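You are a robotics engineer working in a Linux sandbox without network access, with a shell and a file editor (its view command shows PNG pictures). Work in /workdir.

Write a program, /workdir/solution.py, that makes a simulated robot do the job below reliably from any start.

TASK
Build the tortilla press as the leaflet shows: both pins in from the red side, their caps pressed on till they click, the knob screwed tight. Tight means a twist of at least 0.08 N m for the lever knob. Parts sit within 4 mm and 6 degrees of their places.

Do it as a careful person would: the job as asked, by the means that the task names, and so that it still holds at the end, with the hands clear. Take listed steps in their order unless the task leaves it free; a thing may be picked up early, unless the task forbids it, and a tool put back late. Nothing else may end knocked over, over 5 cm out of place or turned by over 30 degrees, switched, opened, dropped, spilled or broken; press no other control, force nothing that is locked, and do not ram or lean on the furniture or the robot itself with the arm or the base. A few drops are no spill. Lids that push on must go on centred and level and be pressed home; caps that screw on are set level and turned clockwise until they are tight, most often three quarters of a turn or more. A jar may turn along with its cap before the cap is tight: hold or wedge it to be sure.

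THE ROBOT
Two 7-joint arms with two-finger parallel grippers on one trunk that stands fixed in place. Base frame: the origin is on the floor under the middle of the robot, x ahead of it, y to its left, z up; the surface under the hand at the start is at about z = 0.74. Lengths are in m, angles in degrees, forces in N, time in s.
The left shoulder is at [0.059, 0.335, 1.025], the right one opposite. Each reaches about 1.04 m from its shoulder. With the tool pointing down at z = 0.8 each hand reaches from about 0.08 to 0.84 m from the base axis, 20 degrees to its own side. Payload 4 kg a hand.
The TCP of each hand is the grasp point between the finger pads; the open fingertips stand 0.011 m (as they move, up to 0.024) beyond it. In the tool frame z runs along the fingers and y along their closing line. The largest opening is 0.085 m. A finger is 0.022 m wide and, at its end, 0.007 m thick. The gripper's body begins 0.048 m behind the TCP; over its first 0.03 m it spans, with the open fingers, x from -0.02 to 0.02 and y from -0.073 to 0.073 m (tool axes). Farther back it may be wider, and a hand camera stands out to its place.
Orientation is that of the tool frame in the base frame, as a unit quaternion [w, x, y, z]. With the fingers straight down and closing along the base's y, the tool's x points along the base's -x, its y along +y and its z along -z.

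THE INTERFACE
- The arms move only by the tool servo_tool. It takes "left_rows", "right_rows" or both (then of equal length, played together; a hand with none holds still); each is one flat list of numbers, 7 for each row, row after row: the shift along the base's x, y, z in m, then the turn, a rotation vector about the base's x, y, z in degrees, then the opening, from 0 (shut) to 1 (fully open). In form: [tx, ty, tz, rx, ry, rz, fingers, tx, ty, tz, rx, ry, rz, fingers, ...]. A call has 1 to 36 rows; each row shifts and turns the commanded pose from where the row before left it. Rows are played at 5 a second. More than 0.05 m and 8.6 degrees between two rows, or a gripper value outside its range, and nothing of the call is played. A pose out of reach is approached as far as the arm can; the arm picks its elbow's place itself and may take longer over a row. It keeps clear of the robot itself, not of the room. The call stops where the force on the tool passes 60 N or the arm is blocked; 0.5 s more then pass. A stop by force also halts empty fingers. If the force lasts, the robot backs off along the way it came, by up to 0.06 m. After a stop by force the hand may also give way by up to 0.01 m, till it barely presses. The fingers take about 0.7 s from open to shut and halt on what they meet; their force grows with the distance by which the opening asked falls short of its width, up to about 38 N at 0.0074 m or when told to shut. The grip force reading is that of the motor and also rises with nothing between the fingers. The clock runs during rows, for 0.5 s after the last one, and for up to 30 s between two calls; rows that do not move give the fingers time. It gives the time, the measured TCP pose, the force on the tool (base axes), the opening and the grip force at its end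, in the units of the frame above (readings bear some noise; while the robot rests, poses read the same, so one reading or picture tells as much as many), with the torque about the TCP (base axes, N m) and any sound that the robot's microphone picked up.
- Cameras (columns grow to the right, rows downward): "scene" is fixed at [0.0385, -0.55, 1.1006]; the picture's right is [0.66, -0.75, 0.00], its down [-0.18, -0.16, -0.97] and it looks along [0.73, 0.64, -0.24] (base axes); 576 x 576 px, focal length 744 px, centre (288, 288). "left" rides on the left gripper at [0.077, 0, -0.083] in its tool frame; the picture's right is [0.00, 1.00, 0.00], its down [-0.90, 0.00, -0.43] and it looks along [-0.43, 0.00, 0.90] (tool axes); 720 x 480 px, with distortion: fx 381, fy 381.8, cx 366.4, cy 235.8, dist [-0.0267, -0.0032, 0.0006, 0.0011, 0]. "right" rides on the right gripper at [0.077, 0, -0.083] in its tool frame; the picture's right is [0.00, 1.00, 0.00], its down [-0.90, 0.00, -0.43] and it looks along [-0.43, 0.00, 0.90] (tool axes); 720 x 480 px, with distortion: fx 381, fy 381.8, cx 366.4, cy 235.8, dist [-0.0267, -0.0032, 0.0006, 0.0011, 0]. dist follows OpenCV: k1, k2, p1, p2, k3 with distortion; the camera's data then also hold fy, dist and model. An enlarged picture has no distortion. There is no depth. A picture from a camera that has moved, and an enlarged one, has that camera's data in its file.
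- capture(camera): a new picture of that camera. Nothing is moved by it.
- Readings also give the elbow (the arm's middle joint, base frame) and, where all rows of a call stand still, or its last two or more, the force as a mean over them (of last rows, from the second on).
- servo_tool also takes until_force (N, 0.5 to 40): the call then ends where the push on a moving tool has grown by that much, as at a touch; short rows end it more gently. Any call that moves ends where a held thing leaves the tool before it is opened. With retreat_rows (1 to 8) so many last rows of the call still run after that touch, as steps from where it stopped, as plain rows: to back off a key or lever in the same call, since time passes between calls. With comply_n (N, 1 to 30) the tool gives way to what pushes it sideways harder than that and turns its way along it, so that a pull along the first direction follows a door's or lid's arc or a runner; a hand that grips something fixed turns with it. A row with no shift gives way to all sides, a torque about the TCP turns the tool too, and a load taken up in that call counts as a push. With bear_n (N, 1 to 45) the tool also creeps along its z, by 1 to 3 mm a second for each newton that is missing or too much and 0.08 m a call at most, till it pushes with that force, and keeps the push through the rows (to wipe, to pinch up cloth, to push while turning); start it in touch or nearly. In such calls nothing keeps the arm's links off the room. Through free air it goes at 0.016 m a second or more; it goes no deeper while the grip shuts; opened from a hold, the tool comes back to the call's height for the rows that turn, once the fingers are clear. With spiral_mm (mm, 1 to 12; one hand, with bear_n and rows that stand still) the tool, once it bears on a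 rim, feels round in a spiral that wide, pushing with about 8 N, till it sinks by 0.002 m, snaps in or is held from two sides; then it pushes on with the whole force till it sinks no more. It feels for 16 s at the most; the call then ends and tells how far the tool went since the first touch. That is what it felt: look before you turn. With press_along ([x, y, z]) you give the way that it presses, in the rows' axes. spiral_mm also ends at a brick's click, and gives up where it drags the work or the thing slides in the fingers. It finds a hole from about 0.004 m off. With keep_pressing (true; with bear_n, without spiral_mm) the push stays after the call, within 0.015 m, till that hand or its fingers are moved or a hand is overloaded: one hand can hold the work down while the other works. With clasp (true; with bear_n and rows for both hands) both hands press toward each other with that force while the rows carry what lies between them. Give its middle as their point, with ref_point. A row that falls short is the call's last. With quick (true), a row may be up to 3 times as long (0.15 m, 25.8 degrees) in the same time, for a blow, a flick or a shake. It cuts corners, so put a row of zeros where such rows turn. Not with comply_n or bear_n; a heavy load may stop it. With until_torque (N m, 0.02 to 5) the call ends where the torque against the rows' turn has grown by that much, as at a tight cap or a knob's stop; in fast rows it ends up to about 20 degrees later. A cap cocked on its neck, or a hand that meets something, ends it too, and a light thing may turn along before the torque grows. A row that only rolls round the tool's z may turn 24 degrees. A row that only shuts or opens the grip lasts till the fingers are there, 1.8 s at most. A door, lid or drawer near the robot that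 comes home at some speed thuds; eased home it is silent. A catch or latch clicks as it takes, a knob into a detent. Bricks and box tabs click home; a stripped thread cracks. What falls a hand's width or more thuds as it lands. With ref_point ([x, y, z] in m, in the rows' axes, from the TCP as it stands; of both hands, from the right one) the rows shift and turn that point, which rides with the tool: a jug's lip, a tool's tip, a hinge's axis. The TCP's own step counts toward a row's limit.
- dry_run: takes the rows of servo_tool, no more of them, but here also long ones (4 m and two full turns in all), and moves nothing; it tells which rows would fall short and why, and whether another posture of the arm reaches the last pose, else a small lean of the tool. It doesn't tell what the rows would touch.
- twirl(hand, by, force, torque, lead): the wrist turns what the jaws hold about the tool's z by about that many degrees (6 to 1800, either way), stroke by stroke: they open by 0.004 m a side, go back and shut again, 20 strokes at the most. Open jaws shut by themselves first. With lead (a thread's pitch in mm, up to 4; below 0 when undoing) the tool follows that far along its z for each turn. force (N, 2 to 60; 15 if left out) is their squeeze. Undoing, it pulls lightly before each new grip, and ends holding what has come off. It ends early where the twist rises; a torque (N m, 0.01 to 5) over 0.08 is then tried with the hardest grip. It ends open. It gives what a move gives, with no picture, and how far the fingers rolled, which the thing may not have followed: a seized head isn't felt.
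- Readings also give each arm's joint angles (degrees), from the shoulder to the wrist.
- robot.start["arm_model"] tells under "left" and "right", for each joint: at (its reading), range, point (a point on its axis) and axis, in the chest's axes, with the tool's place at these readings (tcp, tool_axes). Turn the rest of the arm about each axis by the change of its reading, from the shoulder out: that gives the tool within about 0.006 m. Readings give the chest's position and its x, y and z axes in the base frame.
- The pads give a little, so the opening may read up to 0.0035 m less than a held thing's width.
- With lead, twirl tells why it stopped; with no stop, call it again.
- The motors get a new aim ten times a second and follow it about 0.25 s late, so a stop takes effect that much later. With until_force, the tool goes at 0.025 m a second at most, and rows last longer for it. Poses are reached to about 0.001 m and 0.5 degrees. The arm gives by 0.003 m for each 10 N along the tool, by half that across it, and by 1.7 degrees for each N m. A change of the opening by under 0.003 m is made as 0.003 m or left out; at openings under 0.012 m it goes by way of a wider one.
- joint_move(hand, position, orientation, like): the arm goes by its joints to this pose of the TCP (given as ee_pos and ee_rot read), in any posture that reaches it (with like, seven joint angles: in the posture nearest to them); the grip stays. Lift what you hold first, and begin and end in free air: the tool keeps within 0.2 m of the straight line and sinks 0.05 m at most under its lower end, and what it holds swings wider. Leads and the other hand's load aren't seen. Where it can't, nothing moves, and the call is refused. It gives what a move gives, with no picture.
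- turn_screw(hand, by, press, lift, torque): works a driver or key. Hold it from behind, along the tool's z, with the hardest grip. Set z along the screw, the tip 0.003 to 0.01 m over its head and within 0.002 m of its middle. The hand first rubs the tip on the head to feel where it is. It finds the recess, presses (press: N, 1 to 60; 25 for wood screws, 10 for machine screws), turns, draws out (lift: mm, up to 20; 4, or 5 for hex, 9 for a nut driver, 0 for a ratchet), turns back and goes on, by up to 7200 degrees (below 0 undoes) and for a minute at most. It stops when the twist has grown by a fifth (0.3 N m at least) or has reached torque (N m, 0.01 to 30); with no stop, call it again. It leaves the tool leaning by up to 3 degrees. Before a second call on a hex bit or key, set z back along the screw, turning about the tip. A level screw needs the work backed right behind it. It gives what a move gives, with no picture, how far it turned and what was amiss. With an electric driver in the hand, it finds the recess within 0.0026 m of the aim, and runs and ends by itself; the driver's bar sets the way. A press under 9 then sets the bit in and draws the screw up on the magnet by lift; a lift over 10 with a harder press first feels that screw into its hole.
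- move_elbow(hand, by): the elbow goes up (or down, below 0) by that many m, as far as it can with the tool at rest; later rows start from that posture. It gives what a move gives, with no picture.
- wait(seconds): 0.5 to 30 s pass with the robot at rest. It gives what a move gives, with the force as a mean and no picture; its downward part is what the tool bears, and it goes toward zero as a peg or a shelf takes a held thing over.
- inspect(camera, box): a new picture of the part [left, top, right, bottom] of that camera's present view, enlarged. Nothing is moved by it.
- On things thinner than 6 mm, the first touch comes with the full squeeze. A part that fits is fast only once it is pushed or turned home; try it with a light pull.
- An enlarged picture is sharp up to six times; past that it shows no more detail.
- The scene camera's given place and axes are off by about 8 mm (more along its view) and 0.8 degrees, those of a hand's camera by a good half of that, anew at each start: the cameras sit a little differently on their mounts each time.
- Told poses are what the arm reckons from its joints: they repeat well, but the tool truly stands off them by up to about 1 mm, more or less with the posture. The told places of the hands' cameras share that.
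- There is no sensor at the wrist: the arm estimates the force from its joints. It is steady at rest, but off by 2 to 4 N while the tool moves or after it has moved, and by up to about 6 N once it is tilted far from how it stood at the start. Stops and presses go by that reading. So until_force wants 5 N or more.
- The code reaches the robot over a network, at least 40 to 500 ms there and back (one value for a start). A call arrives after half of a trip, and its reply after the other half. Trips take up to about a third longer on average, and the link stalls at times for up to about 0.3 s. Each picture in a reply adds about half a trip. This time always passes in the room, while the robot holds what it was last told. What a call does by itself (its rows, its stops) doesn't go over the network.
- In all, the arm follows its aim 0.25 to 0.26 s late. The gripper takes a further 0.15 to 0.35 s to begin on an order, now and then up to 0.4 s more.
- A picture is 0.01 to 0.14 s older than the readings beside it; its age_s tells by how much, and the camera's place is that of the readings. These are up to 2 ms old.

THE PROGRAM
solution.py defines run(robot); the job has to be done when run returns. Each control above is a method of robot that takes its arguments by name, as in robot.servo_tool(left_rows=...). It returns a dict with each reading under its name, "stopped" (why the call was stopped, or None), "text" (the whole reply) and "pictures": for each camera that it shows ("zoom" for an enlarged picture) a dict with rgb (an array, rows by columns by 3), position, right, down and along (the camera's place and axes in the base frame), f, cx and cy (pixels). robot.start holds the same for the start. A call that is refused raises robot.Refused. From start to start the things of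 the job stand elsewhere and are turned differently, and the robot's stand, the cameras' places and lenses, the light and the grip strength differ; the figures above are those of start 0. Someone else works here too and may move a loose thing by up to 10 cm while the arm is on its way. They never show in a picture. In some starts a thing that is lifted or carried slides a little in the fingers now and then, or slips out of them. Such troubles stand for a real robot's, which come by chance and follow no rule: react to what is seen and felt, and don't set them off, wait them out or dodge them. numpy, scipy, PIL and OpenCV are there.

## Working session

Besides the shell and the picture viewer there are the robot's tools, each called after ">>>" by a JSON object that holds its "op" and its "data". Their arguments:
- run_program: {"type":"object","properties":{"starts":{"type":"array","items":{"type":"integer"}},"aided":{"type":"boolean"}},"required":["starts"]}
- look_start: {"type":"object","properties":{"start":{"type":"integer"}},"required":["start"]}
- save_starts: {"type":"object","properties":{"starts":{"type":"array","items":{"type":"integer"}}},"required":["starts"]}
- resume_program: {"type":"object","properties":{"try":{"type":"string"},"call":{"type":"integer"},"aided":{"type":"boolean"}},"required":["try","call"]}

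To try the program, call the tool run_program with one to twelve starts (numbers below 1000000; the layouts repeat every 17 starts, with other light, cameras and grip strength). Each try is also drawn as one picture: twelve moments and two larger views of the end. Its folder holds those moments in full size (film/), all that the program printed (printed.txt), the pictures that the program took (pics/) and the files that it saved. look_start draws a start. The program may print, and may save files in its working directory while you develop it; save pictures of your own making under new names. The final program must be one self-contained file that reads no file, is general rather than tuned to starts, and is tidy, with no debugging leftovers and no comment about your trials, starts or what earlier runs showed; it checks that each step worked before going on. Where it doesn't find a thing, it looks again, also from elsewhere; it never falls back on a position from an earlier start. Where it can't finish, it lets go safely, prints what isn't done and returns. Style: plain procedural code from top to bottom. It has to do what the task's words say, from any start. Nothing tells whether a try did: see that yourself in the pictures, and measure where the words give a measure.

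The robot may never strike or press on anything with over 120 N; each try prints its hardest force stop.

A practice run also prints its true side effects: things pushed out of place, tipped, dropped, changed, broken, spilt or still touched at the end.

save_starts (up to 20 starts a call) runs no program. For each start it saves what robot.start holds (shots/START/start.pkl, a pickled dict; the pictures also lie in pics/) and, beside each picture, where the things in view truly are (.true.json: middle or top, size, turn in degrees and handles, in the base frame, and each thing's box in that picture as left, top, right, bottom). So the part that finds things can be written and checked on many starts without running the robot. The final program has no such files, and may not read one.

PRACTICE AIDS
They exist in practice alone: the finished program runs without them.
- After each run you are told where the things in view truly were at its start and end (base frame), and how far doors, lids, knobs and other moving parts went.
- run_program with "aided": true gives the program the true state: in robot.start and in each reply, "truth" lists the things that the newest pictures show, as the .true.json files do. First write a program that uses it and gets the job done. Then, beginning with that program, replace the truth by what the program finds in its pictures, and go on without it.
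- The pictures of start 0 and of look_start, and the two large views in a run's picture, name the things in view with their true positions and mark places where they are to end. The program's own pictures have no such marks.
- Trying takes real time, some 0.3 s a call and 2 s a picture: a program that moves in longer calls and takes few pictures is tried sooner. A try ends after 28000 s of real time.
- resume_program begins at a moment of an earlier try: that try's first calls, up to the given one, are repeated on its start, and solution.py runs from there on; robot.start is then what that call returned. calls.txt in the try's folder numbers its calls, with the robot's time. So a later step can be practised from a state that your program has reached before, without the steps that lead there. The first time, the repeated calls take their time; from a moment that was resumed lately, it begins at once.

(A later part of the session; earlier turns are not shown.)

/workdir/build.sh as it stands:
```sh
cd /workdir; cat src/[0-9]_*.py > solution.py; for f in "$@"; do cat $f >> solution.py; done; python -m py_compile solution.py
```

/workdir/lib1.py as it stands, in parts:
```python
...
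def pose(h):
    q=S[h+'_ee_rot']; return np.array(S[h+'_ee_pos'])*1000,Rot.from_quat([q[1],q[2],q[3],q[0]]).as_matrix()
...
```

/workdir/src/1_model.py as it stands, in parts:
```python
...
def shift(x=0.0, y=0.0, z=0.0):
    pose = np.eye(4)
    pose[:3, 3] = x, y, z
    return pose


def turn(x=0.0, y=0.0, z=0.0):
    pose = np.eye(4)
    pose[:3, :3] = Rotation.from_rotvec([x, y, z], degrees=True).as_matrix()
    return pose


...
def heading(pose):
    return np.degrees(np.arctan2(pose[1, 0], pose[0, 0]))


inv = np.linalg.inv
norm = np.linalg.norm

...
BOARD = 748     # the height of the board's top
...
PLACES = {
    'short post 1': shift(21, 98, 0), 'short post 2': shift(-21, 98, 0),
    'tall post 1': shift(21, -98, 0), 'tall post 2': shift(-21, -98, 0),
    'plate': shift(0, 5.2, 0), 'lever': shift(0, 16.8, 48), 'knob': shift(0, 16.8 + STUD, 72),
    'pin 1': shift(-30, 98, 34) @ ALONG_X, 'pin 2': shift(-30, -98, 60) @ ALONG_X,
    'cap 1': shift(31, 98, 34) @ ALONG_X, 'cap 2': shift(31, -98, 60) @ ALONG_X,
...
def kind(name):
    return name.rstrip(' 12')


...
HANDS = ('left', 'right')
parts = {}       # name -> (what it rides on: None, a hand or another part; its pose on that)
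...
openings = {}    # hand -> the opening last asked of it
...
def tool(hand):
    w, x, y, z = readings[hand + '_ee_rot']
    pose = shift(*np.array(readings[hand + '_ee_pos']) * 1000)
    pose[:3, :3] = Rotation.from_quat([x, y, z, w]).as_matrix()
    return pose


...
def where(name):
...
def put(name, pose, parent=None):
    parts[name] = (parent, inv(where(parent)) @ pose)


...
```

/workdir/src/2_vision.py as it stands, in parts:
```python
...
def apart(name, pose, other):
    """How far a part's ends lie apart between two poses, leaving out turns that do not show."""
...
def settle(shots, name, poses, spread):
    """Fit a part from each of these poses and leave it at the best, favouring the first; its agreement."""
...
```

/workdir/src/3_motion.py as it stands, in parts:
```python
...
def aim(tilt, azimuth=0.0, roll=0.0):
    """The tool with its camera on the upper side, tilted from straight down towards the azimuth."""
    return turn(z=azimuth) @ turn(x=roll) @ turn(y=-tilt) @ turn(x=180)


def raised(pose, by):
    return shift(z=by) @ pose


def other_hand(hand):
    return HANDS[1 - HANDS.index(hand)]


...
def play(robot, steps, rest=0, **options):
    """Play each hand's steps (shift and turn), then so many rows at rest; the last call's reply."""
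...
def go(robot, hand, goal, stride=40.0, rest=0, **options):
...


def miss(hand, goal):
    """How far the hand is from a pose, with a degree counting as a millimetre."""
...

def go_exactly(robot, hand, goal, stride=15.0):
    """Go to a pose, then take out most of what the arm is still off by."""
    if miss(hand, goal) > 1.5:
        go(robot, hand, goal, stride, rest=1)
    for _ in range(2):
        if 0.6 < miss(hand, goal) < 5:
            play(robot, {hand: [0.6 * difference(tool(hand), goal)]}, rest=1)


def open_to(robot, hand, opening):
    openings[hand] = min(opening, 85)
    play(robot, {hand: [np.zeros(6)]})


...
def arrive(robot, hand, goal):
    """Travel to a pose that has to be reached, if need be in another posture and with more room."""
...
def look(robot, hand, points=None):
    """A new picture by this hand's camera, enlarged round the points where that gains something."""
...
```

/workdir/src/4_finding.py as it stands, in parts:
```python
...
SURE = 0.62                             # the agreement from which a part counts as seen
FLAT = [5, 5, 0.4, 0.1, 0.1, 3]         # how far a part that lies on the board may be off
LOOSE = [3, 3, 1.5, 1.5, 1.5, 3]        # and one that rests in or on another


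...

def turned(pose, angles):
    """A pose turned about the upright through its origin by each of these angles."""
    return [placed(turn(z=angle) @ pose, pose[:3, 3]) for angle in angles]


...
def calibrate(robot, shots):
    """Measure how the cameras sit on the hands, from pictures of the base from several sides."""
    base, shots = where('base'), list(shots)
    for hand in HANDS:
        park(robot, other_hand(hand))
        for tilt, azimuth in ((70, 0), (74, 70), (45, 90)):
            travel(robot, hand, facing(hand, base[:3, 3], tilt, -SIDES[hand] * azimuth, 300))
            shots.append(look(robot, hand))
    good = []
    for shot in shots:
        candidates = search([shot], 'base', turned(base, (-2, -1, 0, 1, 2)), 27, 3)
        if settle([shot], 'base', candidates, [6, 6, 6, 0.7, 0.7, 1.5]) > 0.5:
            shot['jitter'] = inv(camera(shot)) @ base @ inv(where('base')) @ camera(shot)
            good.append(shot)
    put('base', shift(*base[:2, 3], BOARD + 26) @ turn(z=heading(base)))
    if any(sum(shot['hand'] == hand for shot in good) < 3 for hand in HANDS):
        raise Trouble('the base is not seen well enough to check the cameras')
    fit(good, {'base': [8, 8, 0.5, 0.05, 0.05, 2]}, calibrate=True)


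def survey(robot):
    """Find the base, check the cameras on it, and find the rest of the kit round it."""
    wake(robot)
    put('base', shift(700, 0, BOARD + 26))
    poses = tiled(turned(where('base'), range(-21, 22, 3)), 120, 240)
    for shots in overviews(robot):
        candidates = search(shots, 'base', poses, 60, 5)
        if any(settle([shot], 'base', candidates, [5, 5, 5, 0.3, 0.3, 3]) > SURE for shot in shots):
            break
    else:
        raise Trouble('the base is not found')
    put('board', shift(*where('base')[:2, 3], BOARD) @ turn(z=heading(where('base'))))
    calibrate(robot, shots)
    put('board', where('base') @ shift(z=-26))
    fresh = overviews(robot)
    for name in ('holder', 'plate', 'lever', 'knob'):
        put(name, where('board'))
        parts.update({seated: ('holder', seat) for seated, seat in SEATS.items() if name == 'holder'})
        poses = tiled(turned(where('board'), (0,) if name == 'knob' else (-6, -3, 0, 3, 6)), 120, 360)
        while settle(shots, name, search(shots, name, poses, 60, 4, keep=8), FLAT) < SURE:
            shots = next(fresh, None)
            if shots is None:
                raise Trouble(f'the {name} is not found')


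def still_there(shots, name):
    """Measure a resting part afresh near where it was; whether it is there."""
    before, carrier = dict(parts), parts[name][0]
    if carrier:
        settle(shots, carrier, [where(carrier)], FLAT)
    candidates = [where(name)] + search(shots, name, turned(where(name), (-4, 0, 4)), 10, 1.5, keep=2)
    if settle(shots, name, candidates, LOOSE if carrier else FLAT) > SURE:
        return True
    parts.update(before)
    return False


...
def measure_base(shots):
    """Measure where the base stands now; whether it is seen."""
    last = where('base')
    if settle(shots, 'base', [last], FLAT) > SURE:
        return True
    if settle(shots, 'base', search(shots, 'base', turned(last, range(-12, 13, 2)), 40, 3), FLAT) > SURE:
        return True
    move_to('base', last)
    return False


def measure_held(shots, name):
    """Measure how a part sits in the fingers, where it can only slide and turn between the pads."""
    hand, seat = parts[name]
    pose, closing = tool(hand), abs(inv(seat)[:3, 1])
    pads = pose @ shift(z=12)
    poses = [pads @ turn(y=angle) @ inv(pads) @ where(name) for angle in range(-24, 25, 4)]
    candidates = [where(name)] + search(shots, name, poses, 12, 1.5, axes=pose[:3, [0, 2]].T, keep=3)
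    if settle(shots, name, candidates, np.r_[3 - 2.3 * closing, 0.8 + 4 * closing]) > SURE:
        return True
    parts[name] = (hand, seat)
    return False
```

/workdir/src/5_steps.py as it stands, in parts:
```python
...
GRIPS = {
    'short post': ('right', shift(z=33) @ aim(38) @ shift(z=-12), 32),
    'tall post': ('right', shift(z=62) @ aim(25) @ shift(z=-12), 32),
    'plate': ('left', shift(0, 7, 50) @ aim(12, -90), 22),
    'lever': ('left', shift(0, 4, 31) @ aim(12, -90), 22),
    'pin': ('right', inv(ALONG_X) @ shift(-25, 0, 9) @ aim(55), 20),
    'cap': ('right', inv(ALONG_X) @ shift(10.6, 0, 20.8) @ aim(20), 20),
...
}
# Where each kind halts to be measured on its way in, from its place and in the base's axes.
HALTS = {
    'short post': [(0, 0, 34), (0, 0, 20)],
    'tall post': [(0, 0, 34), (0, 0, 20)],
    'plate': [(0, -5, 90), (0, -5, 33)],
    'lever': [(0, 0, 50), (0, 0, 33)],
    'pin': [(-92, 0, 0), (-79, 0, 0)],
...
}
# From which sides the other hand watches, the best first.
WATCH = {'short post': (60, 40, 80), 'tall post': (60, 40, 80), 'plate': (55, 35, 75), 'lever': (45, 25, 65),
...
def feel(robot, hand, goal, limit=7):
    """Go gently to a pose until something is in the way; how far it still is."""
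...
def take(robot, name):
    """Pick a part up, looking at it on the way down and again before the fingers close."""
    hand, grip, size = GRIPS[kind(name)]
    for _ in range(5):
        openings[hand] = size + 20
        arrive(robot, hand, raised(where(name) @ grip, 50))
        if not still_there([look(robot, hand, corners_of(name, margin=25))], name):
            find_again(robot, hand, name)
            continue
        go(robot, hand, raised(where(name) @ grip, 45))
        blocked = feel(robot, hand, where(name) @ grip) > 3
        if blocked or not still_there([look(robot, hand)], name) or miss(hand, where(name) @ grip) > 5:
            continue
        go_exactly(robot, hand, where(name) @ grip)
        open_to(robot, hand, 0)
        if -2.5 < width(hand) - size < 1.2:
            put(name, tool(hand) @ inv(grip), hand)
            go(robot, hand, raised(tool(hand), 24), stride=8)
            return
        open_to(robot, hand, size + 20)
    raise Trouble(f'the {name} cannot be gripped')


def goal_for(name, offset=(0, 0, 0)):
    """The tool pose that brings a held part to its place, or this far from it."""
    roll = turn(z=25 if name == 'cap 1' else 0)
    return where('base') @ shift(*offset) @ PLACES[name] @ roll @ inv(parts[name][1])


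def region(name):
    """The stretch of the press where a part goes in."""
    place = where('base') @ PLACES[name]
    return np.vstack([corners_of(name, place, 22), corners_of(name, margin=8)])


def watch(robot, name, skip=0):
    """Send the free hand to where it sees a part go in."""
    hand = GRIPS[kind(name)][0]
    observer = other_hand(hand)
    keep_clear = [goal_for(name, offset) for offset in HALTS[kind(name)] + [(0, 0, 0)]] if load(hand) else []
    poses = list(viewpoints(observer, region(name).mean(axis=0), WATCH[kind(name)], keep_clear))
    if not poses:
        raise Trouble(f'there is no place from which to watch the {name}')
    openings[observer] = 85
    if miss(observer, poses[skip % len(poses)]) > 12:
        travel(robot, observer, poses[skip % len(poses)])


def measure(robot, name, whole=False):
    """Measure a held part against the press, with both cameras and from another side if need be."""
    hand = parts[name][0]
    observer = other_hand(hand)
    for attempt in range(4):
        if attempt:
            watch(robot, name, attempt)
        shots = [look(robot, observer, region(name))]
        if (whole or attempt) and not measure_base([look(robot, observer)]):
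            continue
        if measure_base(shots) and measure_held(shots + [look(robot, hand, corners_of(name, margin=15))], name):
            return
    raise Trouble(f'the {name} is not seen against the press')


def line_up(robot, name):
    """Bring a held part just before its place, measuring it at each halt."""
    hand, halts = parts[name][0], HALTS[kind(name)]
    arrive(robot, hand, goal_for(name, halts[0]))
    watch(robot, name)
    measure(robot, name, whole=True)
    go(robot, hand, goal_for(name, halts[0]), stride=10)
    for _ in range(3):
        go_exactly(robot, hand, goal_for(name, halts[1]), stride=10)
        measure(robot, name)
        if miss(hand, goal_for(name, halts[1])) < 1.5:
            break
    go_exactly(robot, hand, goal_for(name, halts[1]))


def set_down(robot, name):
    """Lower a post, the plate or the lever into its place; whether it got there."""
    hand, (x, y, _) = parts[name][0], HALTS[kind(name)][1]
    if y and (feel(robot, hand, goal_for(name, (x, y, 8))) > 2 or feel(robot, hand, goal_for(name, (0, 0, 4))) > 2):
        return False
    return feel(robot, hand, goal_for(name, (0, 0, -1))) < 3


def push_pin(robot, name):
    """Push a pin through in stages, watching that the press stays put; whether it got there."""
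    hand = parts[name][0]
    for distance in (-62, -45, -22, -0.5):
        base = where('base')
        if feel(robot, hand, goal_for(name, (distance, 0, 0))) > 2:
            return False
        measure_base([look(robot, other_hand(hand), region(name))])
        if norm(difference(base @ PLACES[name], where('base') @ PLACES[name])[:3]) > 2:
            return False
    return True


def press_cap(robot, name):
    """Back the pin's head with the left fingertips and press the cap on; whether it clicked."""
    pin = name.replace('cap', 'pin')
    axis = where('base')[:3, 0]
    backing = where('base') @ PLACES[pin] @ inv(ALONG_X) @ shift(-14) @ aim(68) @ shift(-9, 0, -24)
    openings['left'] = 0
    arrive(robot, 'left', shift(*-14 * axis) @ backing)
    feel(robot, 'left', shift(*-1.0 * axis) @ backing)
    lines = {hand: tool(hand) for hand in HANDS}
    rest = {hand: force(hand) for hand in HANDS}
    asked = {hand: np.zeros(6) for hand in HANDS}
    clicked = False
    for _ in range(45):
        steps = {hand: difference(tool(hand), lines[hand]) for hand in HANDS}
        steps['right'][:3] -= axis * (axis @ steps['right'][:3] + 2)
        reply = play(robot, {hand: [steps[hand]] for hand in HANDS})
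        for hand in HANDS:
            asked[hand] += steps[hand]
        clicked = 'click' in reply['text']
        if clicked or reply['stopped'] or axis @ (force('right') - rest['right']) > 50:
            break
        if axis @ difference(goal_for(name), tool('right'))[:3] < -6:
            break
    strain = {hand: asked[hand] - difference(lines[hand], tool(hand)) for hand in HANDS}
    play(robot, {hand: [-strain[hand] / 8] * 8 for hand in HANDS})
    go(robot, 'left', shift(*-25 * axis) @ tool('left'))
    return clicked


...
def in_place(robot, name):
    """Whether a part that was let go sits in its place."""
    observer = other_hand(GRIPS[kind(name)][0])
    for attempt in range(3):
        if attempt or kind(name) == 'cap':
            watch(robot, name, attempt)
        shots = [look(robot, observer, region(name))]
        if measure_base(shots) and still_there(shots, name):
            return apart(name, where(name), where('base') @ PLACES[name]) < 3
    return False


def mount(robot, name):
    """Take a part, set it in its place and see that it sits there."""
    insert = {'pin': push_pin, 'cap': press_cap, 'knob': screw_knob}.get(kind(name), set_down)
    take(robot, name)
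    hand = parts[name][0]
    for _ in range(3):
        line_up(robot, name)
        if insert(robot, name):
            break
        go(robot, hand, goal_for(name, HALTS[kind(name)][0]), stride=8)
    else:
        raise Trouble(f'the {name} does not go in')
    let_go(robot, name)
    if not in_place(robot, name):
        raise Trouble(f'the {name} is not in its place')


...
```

View /workdir/pics/m0.png

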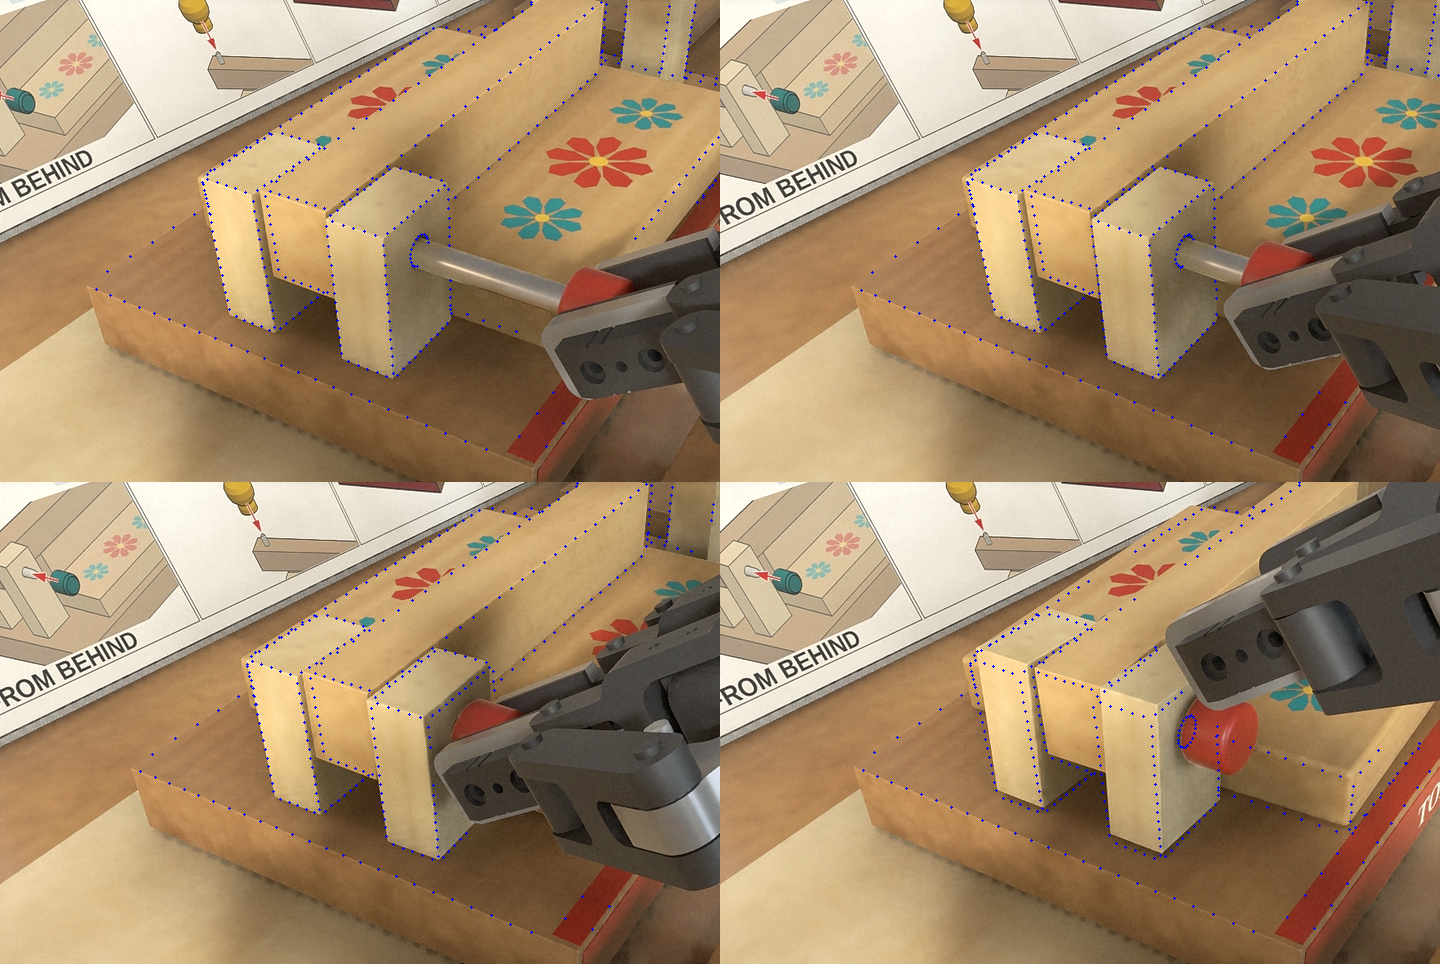

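```bash
cd /workdir && python - <<'E'
def sub(f,*pairs):
    s=open(f).read()
    for a,b in pairs:
        assert a in s,(f,a)
        s=s.replace(a,b)
    open(f,'w').write(s)
def cut(f,a,b,new):
    s=open(f).read(); i=s.index(a); j=s.index(b,i) if b else len(s); open(f,'w').write(s[:i]+new+s[j:])
open('ed.py','w').write('''def sub(f,*pairs):
    f='/workdir/'+f; s=open(f).read()
    for a,b in pairs:
        assert a in s,(f,a)
        s=s.replace(a,b)
    open(f,'w').write(s)
def cut(f,a,b,new):
    f='/workdir/'+f; s=open(f).read(); i=s.index(a); j=s.index(b,i) if b else len(s); open(f,'w').write(s[:i]+new+s[j:])
''')
cut('src/3_motion.py','def go_exactly','def open_to','')
sub('src/4_finding.py',
('''FLAT = [5, 5, 0.4, 0.1, 0.1, 3]         # how far a part that lies on the board may be off
LOOSE = [3, 3, 1.5, 1.5, 1.5, 3]        # and one that rests in or on another
''','''FLAT = [5, 5, 0.4, 0.1, 0.1, 3]         # how far a part that stands on the board may be off


def leeway(name, normal, off_plane, tilt):
    """How far a part may be off that slides and turns freely only in the plane with this normal."""
    share = (normal @ where(name)[:3, :3]) ** 2
    return np.r_[3 + (off_plane - 3) * share, tilt + (4 - tilt) * share]
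'''),
("def still_there(shots, name):","def still_there(shots, name, off_plane=0.4, tilt=0.3):"),
("        settle(shots, carrier, [where(carrier)], FLAT)\n","        settle(shots, carrier, [levelled(carrier)], FLAT)\n"),
("LOOSE if carrier else FLAT)","leeway(name, UP, off_plane, tilt))"),
("    last = where('base')\n","    last = levelled('base')\n"),
("    pose, closing = tool(hand), abs(inv(seat)[:3, 1])\n","    pose = tool(hand)\n"),
("np.r_[3 - 2.3 * closing, 0.8 + 4 * closing]","leeway(name, pose[:3, 1], 0.7, 0.8)"),
("def turned(pose",'''def levelled(name):
    """The pose of the base or the holder, set square on the board."""
    return shift(*where(name)[:2, 3], BOARD + (26 if name == 'base' else 0)) @ turn(z=heading(where(name)))


def turned(pose'''),
("    put('base', shift(*base[:2, 3], BOARD + 26) @ turn(z=heading(base)))\n","    put('base', base)\n    put('base', levelled('base'))\n"),
("    put('board', shift(*where('base')[:2, 3], BOARD) @ turn(z=heading(where('base'))))\n","    put('board', levelled('base') @ shift(z=-26))\n"),
("    put('board', where('base') @ shift(z=-26))\n","    put('board', levelled('base') @ shift(z=-26))\n"),
)
sub('src/1_model.py',("inv = np.linalg.inv\n","UP = np.array([0.0, 0.0, 1.0])\ninv = np.linalg.inv\n"))
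sub('src/5_steps.py',
("shift(-25, 0, 9) @ aim(55)","shift(-21.8, 0, 17.3) @ aim(25)"),
("        go_exactly(robot, hand, where(name) @ grip)\n","        if miss(hand, where(name) @ grip) > 1.5:\n            go(robot, hand, where(name) @ grip)\n"),
("        go(robot, hand, raised(where(name) @ grip, 45))\n","        go(robot, hand, raised(where(name) @ grip, 38))\n"),
("        clicked = 'click' in reply['text']\n","        clicked = 'snap' in reply['text'] or 'click' in reply['text']\n"),
("rest['right']) > 50:","rest['right']) > 36:"),
("    play(robot, {hand: [-strain[hand] / 8] * 8 for hand in HANDS})\n","    if not reply['stopped']:\n        play(robot, {hand: [-strain[hand] / 6] * 6 for hand in HANDS})\n"),
("(-62, -45, -22, -0.5)","(-62, -45, -22, -1.5)"),
("        if attempt or kind(name) == 'cap':\n            watch(robot, name, attempt)\n        shots = [look(robot, observer, region(name))]\n        if measure_base(shots) and still_there(shots, name):\n            return apart(name, where(name), where('base') @ PLACES[name]) < 3",
 "        if attempt:\n            watch(robot, name, attempt)\n        shots = [look(robot, eye, region(name)) for eye in (other_hand(hand), hand) if openings[eye]]\n        if measure_base(shots) and still_there(shots, name, 1.5, 1.5):\n            return apart(name, where(name), where('base') @ PLACES[name]) < 3"),
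("    observer = other_hand(GRIPS[kind(name)][0])\n    for attempt in range(3):","    hand = GRIPS[kind(name)][0]\n    for attempt in range(3):"),
)
cut('src/5_steps.py','# Where each kind halts','# From which','''# For each kind: the way it comes from, in the base's axes, and how far out it first meets the press.
WAYS = {'short post': (UP, 16), 'tall post': (UP, 16), 'plate': (UP, 27), 'lever': (UP, 28), 'knob': (UP, 12),
        'pin': ((-1, 0, 0), 75), 'cap': ((1, 0, 0), 14)}
''')
cut('src/5_steps.py','def goal_for','def region','''def goal_for(name, out=0.0):
    """The tool pose that has a held part this far out of its place; the plate keeps off the short posts."""
    offset = np.array(WAYS[kind(name)][0], float) * out + (0, -5 if name == 'plate' and out > 5 else 0, 0)
    roll = turn(z=25 if name == 'cap 1' else 0)
    return where('base') @ shift(*offset) @ PLACES[name] @ roll @ inv(parts[name][1])


def first_halt(name):
    return WAYS[kind(name)][1] + (60 if name == 'plate' else 20)


''')
sub('src/5_steps.py',("[goal_for(name, offset) for offset in HALTS[kind(name)] + [(0, 0, 0)]]","[goal_for(name, out) for out in (first_halt(name), 0)]"),
("goal_for(name, (distance, 0, 0))","goal_for(name, out)"),("for distance in (-62, -45, -22, -1.5)","for out in (62, 45, 22, 1.5)"),
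("goal_for(name, HALTS[kind(name)][0])","goal_for(name, first_halt(name))"))
cut('src/5_steps.py','def line_up','def push_pin','''def line_up(robot, name):
    """Bring a held part just before its place, measuring it at two halts on the way."""
    hand, mouth = parts[name][0], WAYS[kind(name)][1]
    arrive(robot, hand, goal_for(name, first_halt(name)))
    watch(robot, name)
    measure(robot, name, whole=True)
    for _ in range(3):
        go(robot, hand, goal_for(name, first_halt(name) - 4), stride=10)
        go(robot, hand, goal_for(name, mouth + 10), stride=10, rest=1)
        measure(robot, name)
        if miss(hand, goal_for(name, mouth + 10)) < 3:
            break
    for out in (6, 2.5):
        go(robot, hand, goal_for(name, mouth + out))


def set_down(robot, name):
    """Lower a post, the plate or the lever into its place; whether it got there."""
    hand = parts[name][0]
    return all(feel(robot, hand, goal_for(name, out)) < 3 for out in ((8, 4, -1) if name == 'plate' else (-1,)))


''')
E
sh build.sh dev.py
```

```text
(no output)
```

>>> {"op": "run_program", "data": {"starts": [2]}}

```text
start 2: the program ran to its end; ended at 223 s after 132 calls; force stops 0; side effects: tp tall1 is still touched; picture: runs/014_start2/film.png
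truly, at the start (base frame, m): press base middle [0.71, 0.07, 0.761], turned -90.0 degrees; short press post middle [0.78, -0.13, 0.785], turned -90.0 degrees; short press post middle [0.725, -0.13, 0.785], turned -90.0 degrees; tall press post middle [0.78, -0.21, 0.8], turned -90.0 degrees; tall press post middle [0.725, -0.21, 0.8], turned -90.0 degrees; press plate middle [0.725, 0.326, 0.772], turned -90.0 degrees; press lever middle [0.59, 0.282, 0.766], turned -90.0 degrees; hinge pin middle [0.61, -0.121, 0.77], turned -90.0 degrees; hinge pin middle [0.61, -0.176, 0.77], turned -90.0 degrees; pin cap middle [0.649, -0.241, 0.768], turned -90.0 degrees; pin cap middle [0.584, -0.241, 0.768], turned -90.0 degrees; lever knob middle [0.58, -0.045, 0.766], turned -90.0 degrees; press kit board middle [0.68, 0.07, 0.744], turned -90.0 degrees; parts holder middle [0.68, -0.18, 0.76], turned -90.0 degrees
truly, at the end (base frame, m): press base middle [0.71, 0.07, 0.761], turned -90.0 degrees; short press post middle [0.689, 0.168, 0.789], turned -90.0 degrees; short press post middle [0.731, 0.168, 0.789], turned -90.0 degrees; tall press post middle [0.78, -0.21, 0.8], turned -90.0 degrees; tall press post middle [0.73, -0.025, 0.841], turned -89.0 degrees; press plate middle [0.725, 0.327, 0.772], turned -90.0 degrees; press lever middle [0.59, 0.282, 0.766], turned -90.0 degrees; hinge pin middle [0.61, -0.121, 0.77], turned -90.0 degrees; hinge pin middle [0.61, -0.176, 0.77], turned -90.0 degrees; pin cap middle [0.649, -0.241, 0.768], turned -90.0 degrees; pin cap middle [0.584, -0.241, 0.768], turned -90.0 degrees; lever knob middle [0.58, -0.045, 0.766], turned -90.0 degrees; press kit board middle [0.68, 0.07, 0.744], turned -90.0 degrees; parts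 holder middle [0.68, -0.18, 0.76], turned -90.0 degrees; press leaflet middle [0.957, -0.031, 0.873], turned -97.0 degrees
 line 1176, in mount
    raise Trouble(f'the {name} does not go in')
<run_path>.Trouble: the tall post 1 does not go in
```

```bash
cd /workdir && ls && wc -l src/*
```

```text
__pycache__
bp.py
bp2.py
build.sh
dev.py
devlib.py
ed.py
geo.pkl
geo_fit.py
last.sh
lib0.py
lib1.py
mont.py
pics
runs
shots
show.py
solution.py
src
start0
t1.py
t2.py
t_survey.py
tab.py
v.py
  297 src/1_model.py
  313 src/2_vision.py
  208 src/3_motion.py
  148 src/4_finding.py
  225 src/5_steps.py
 1191 total
```

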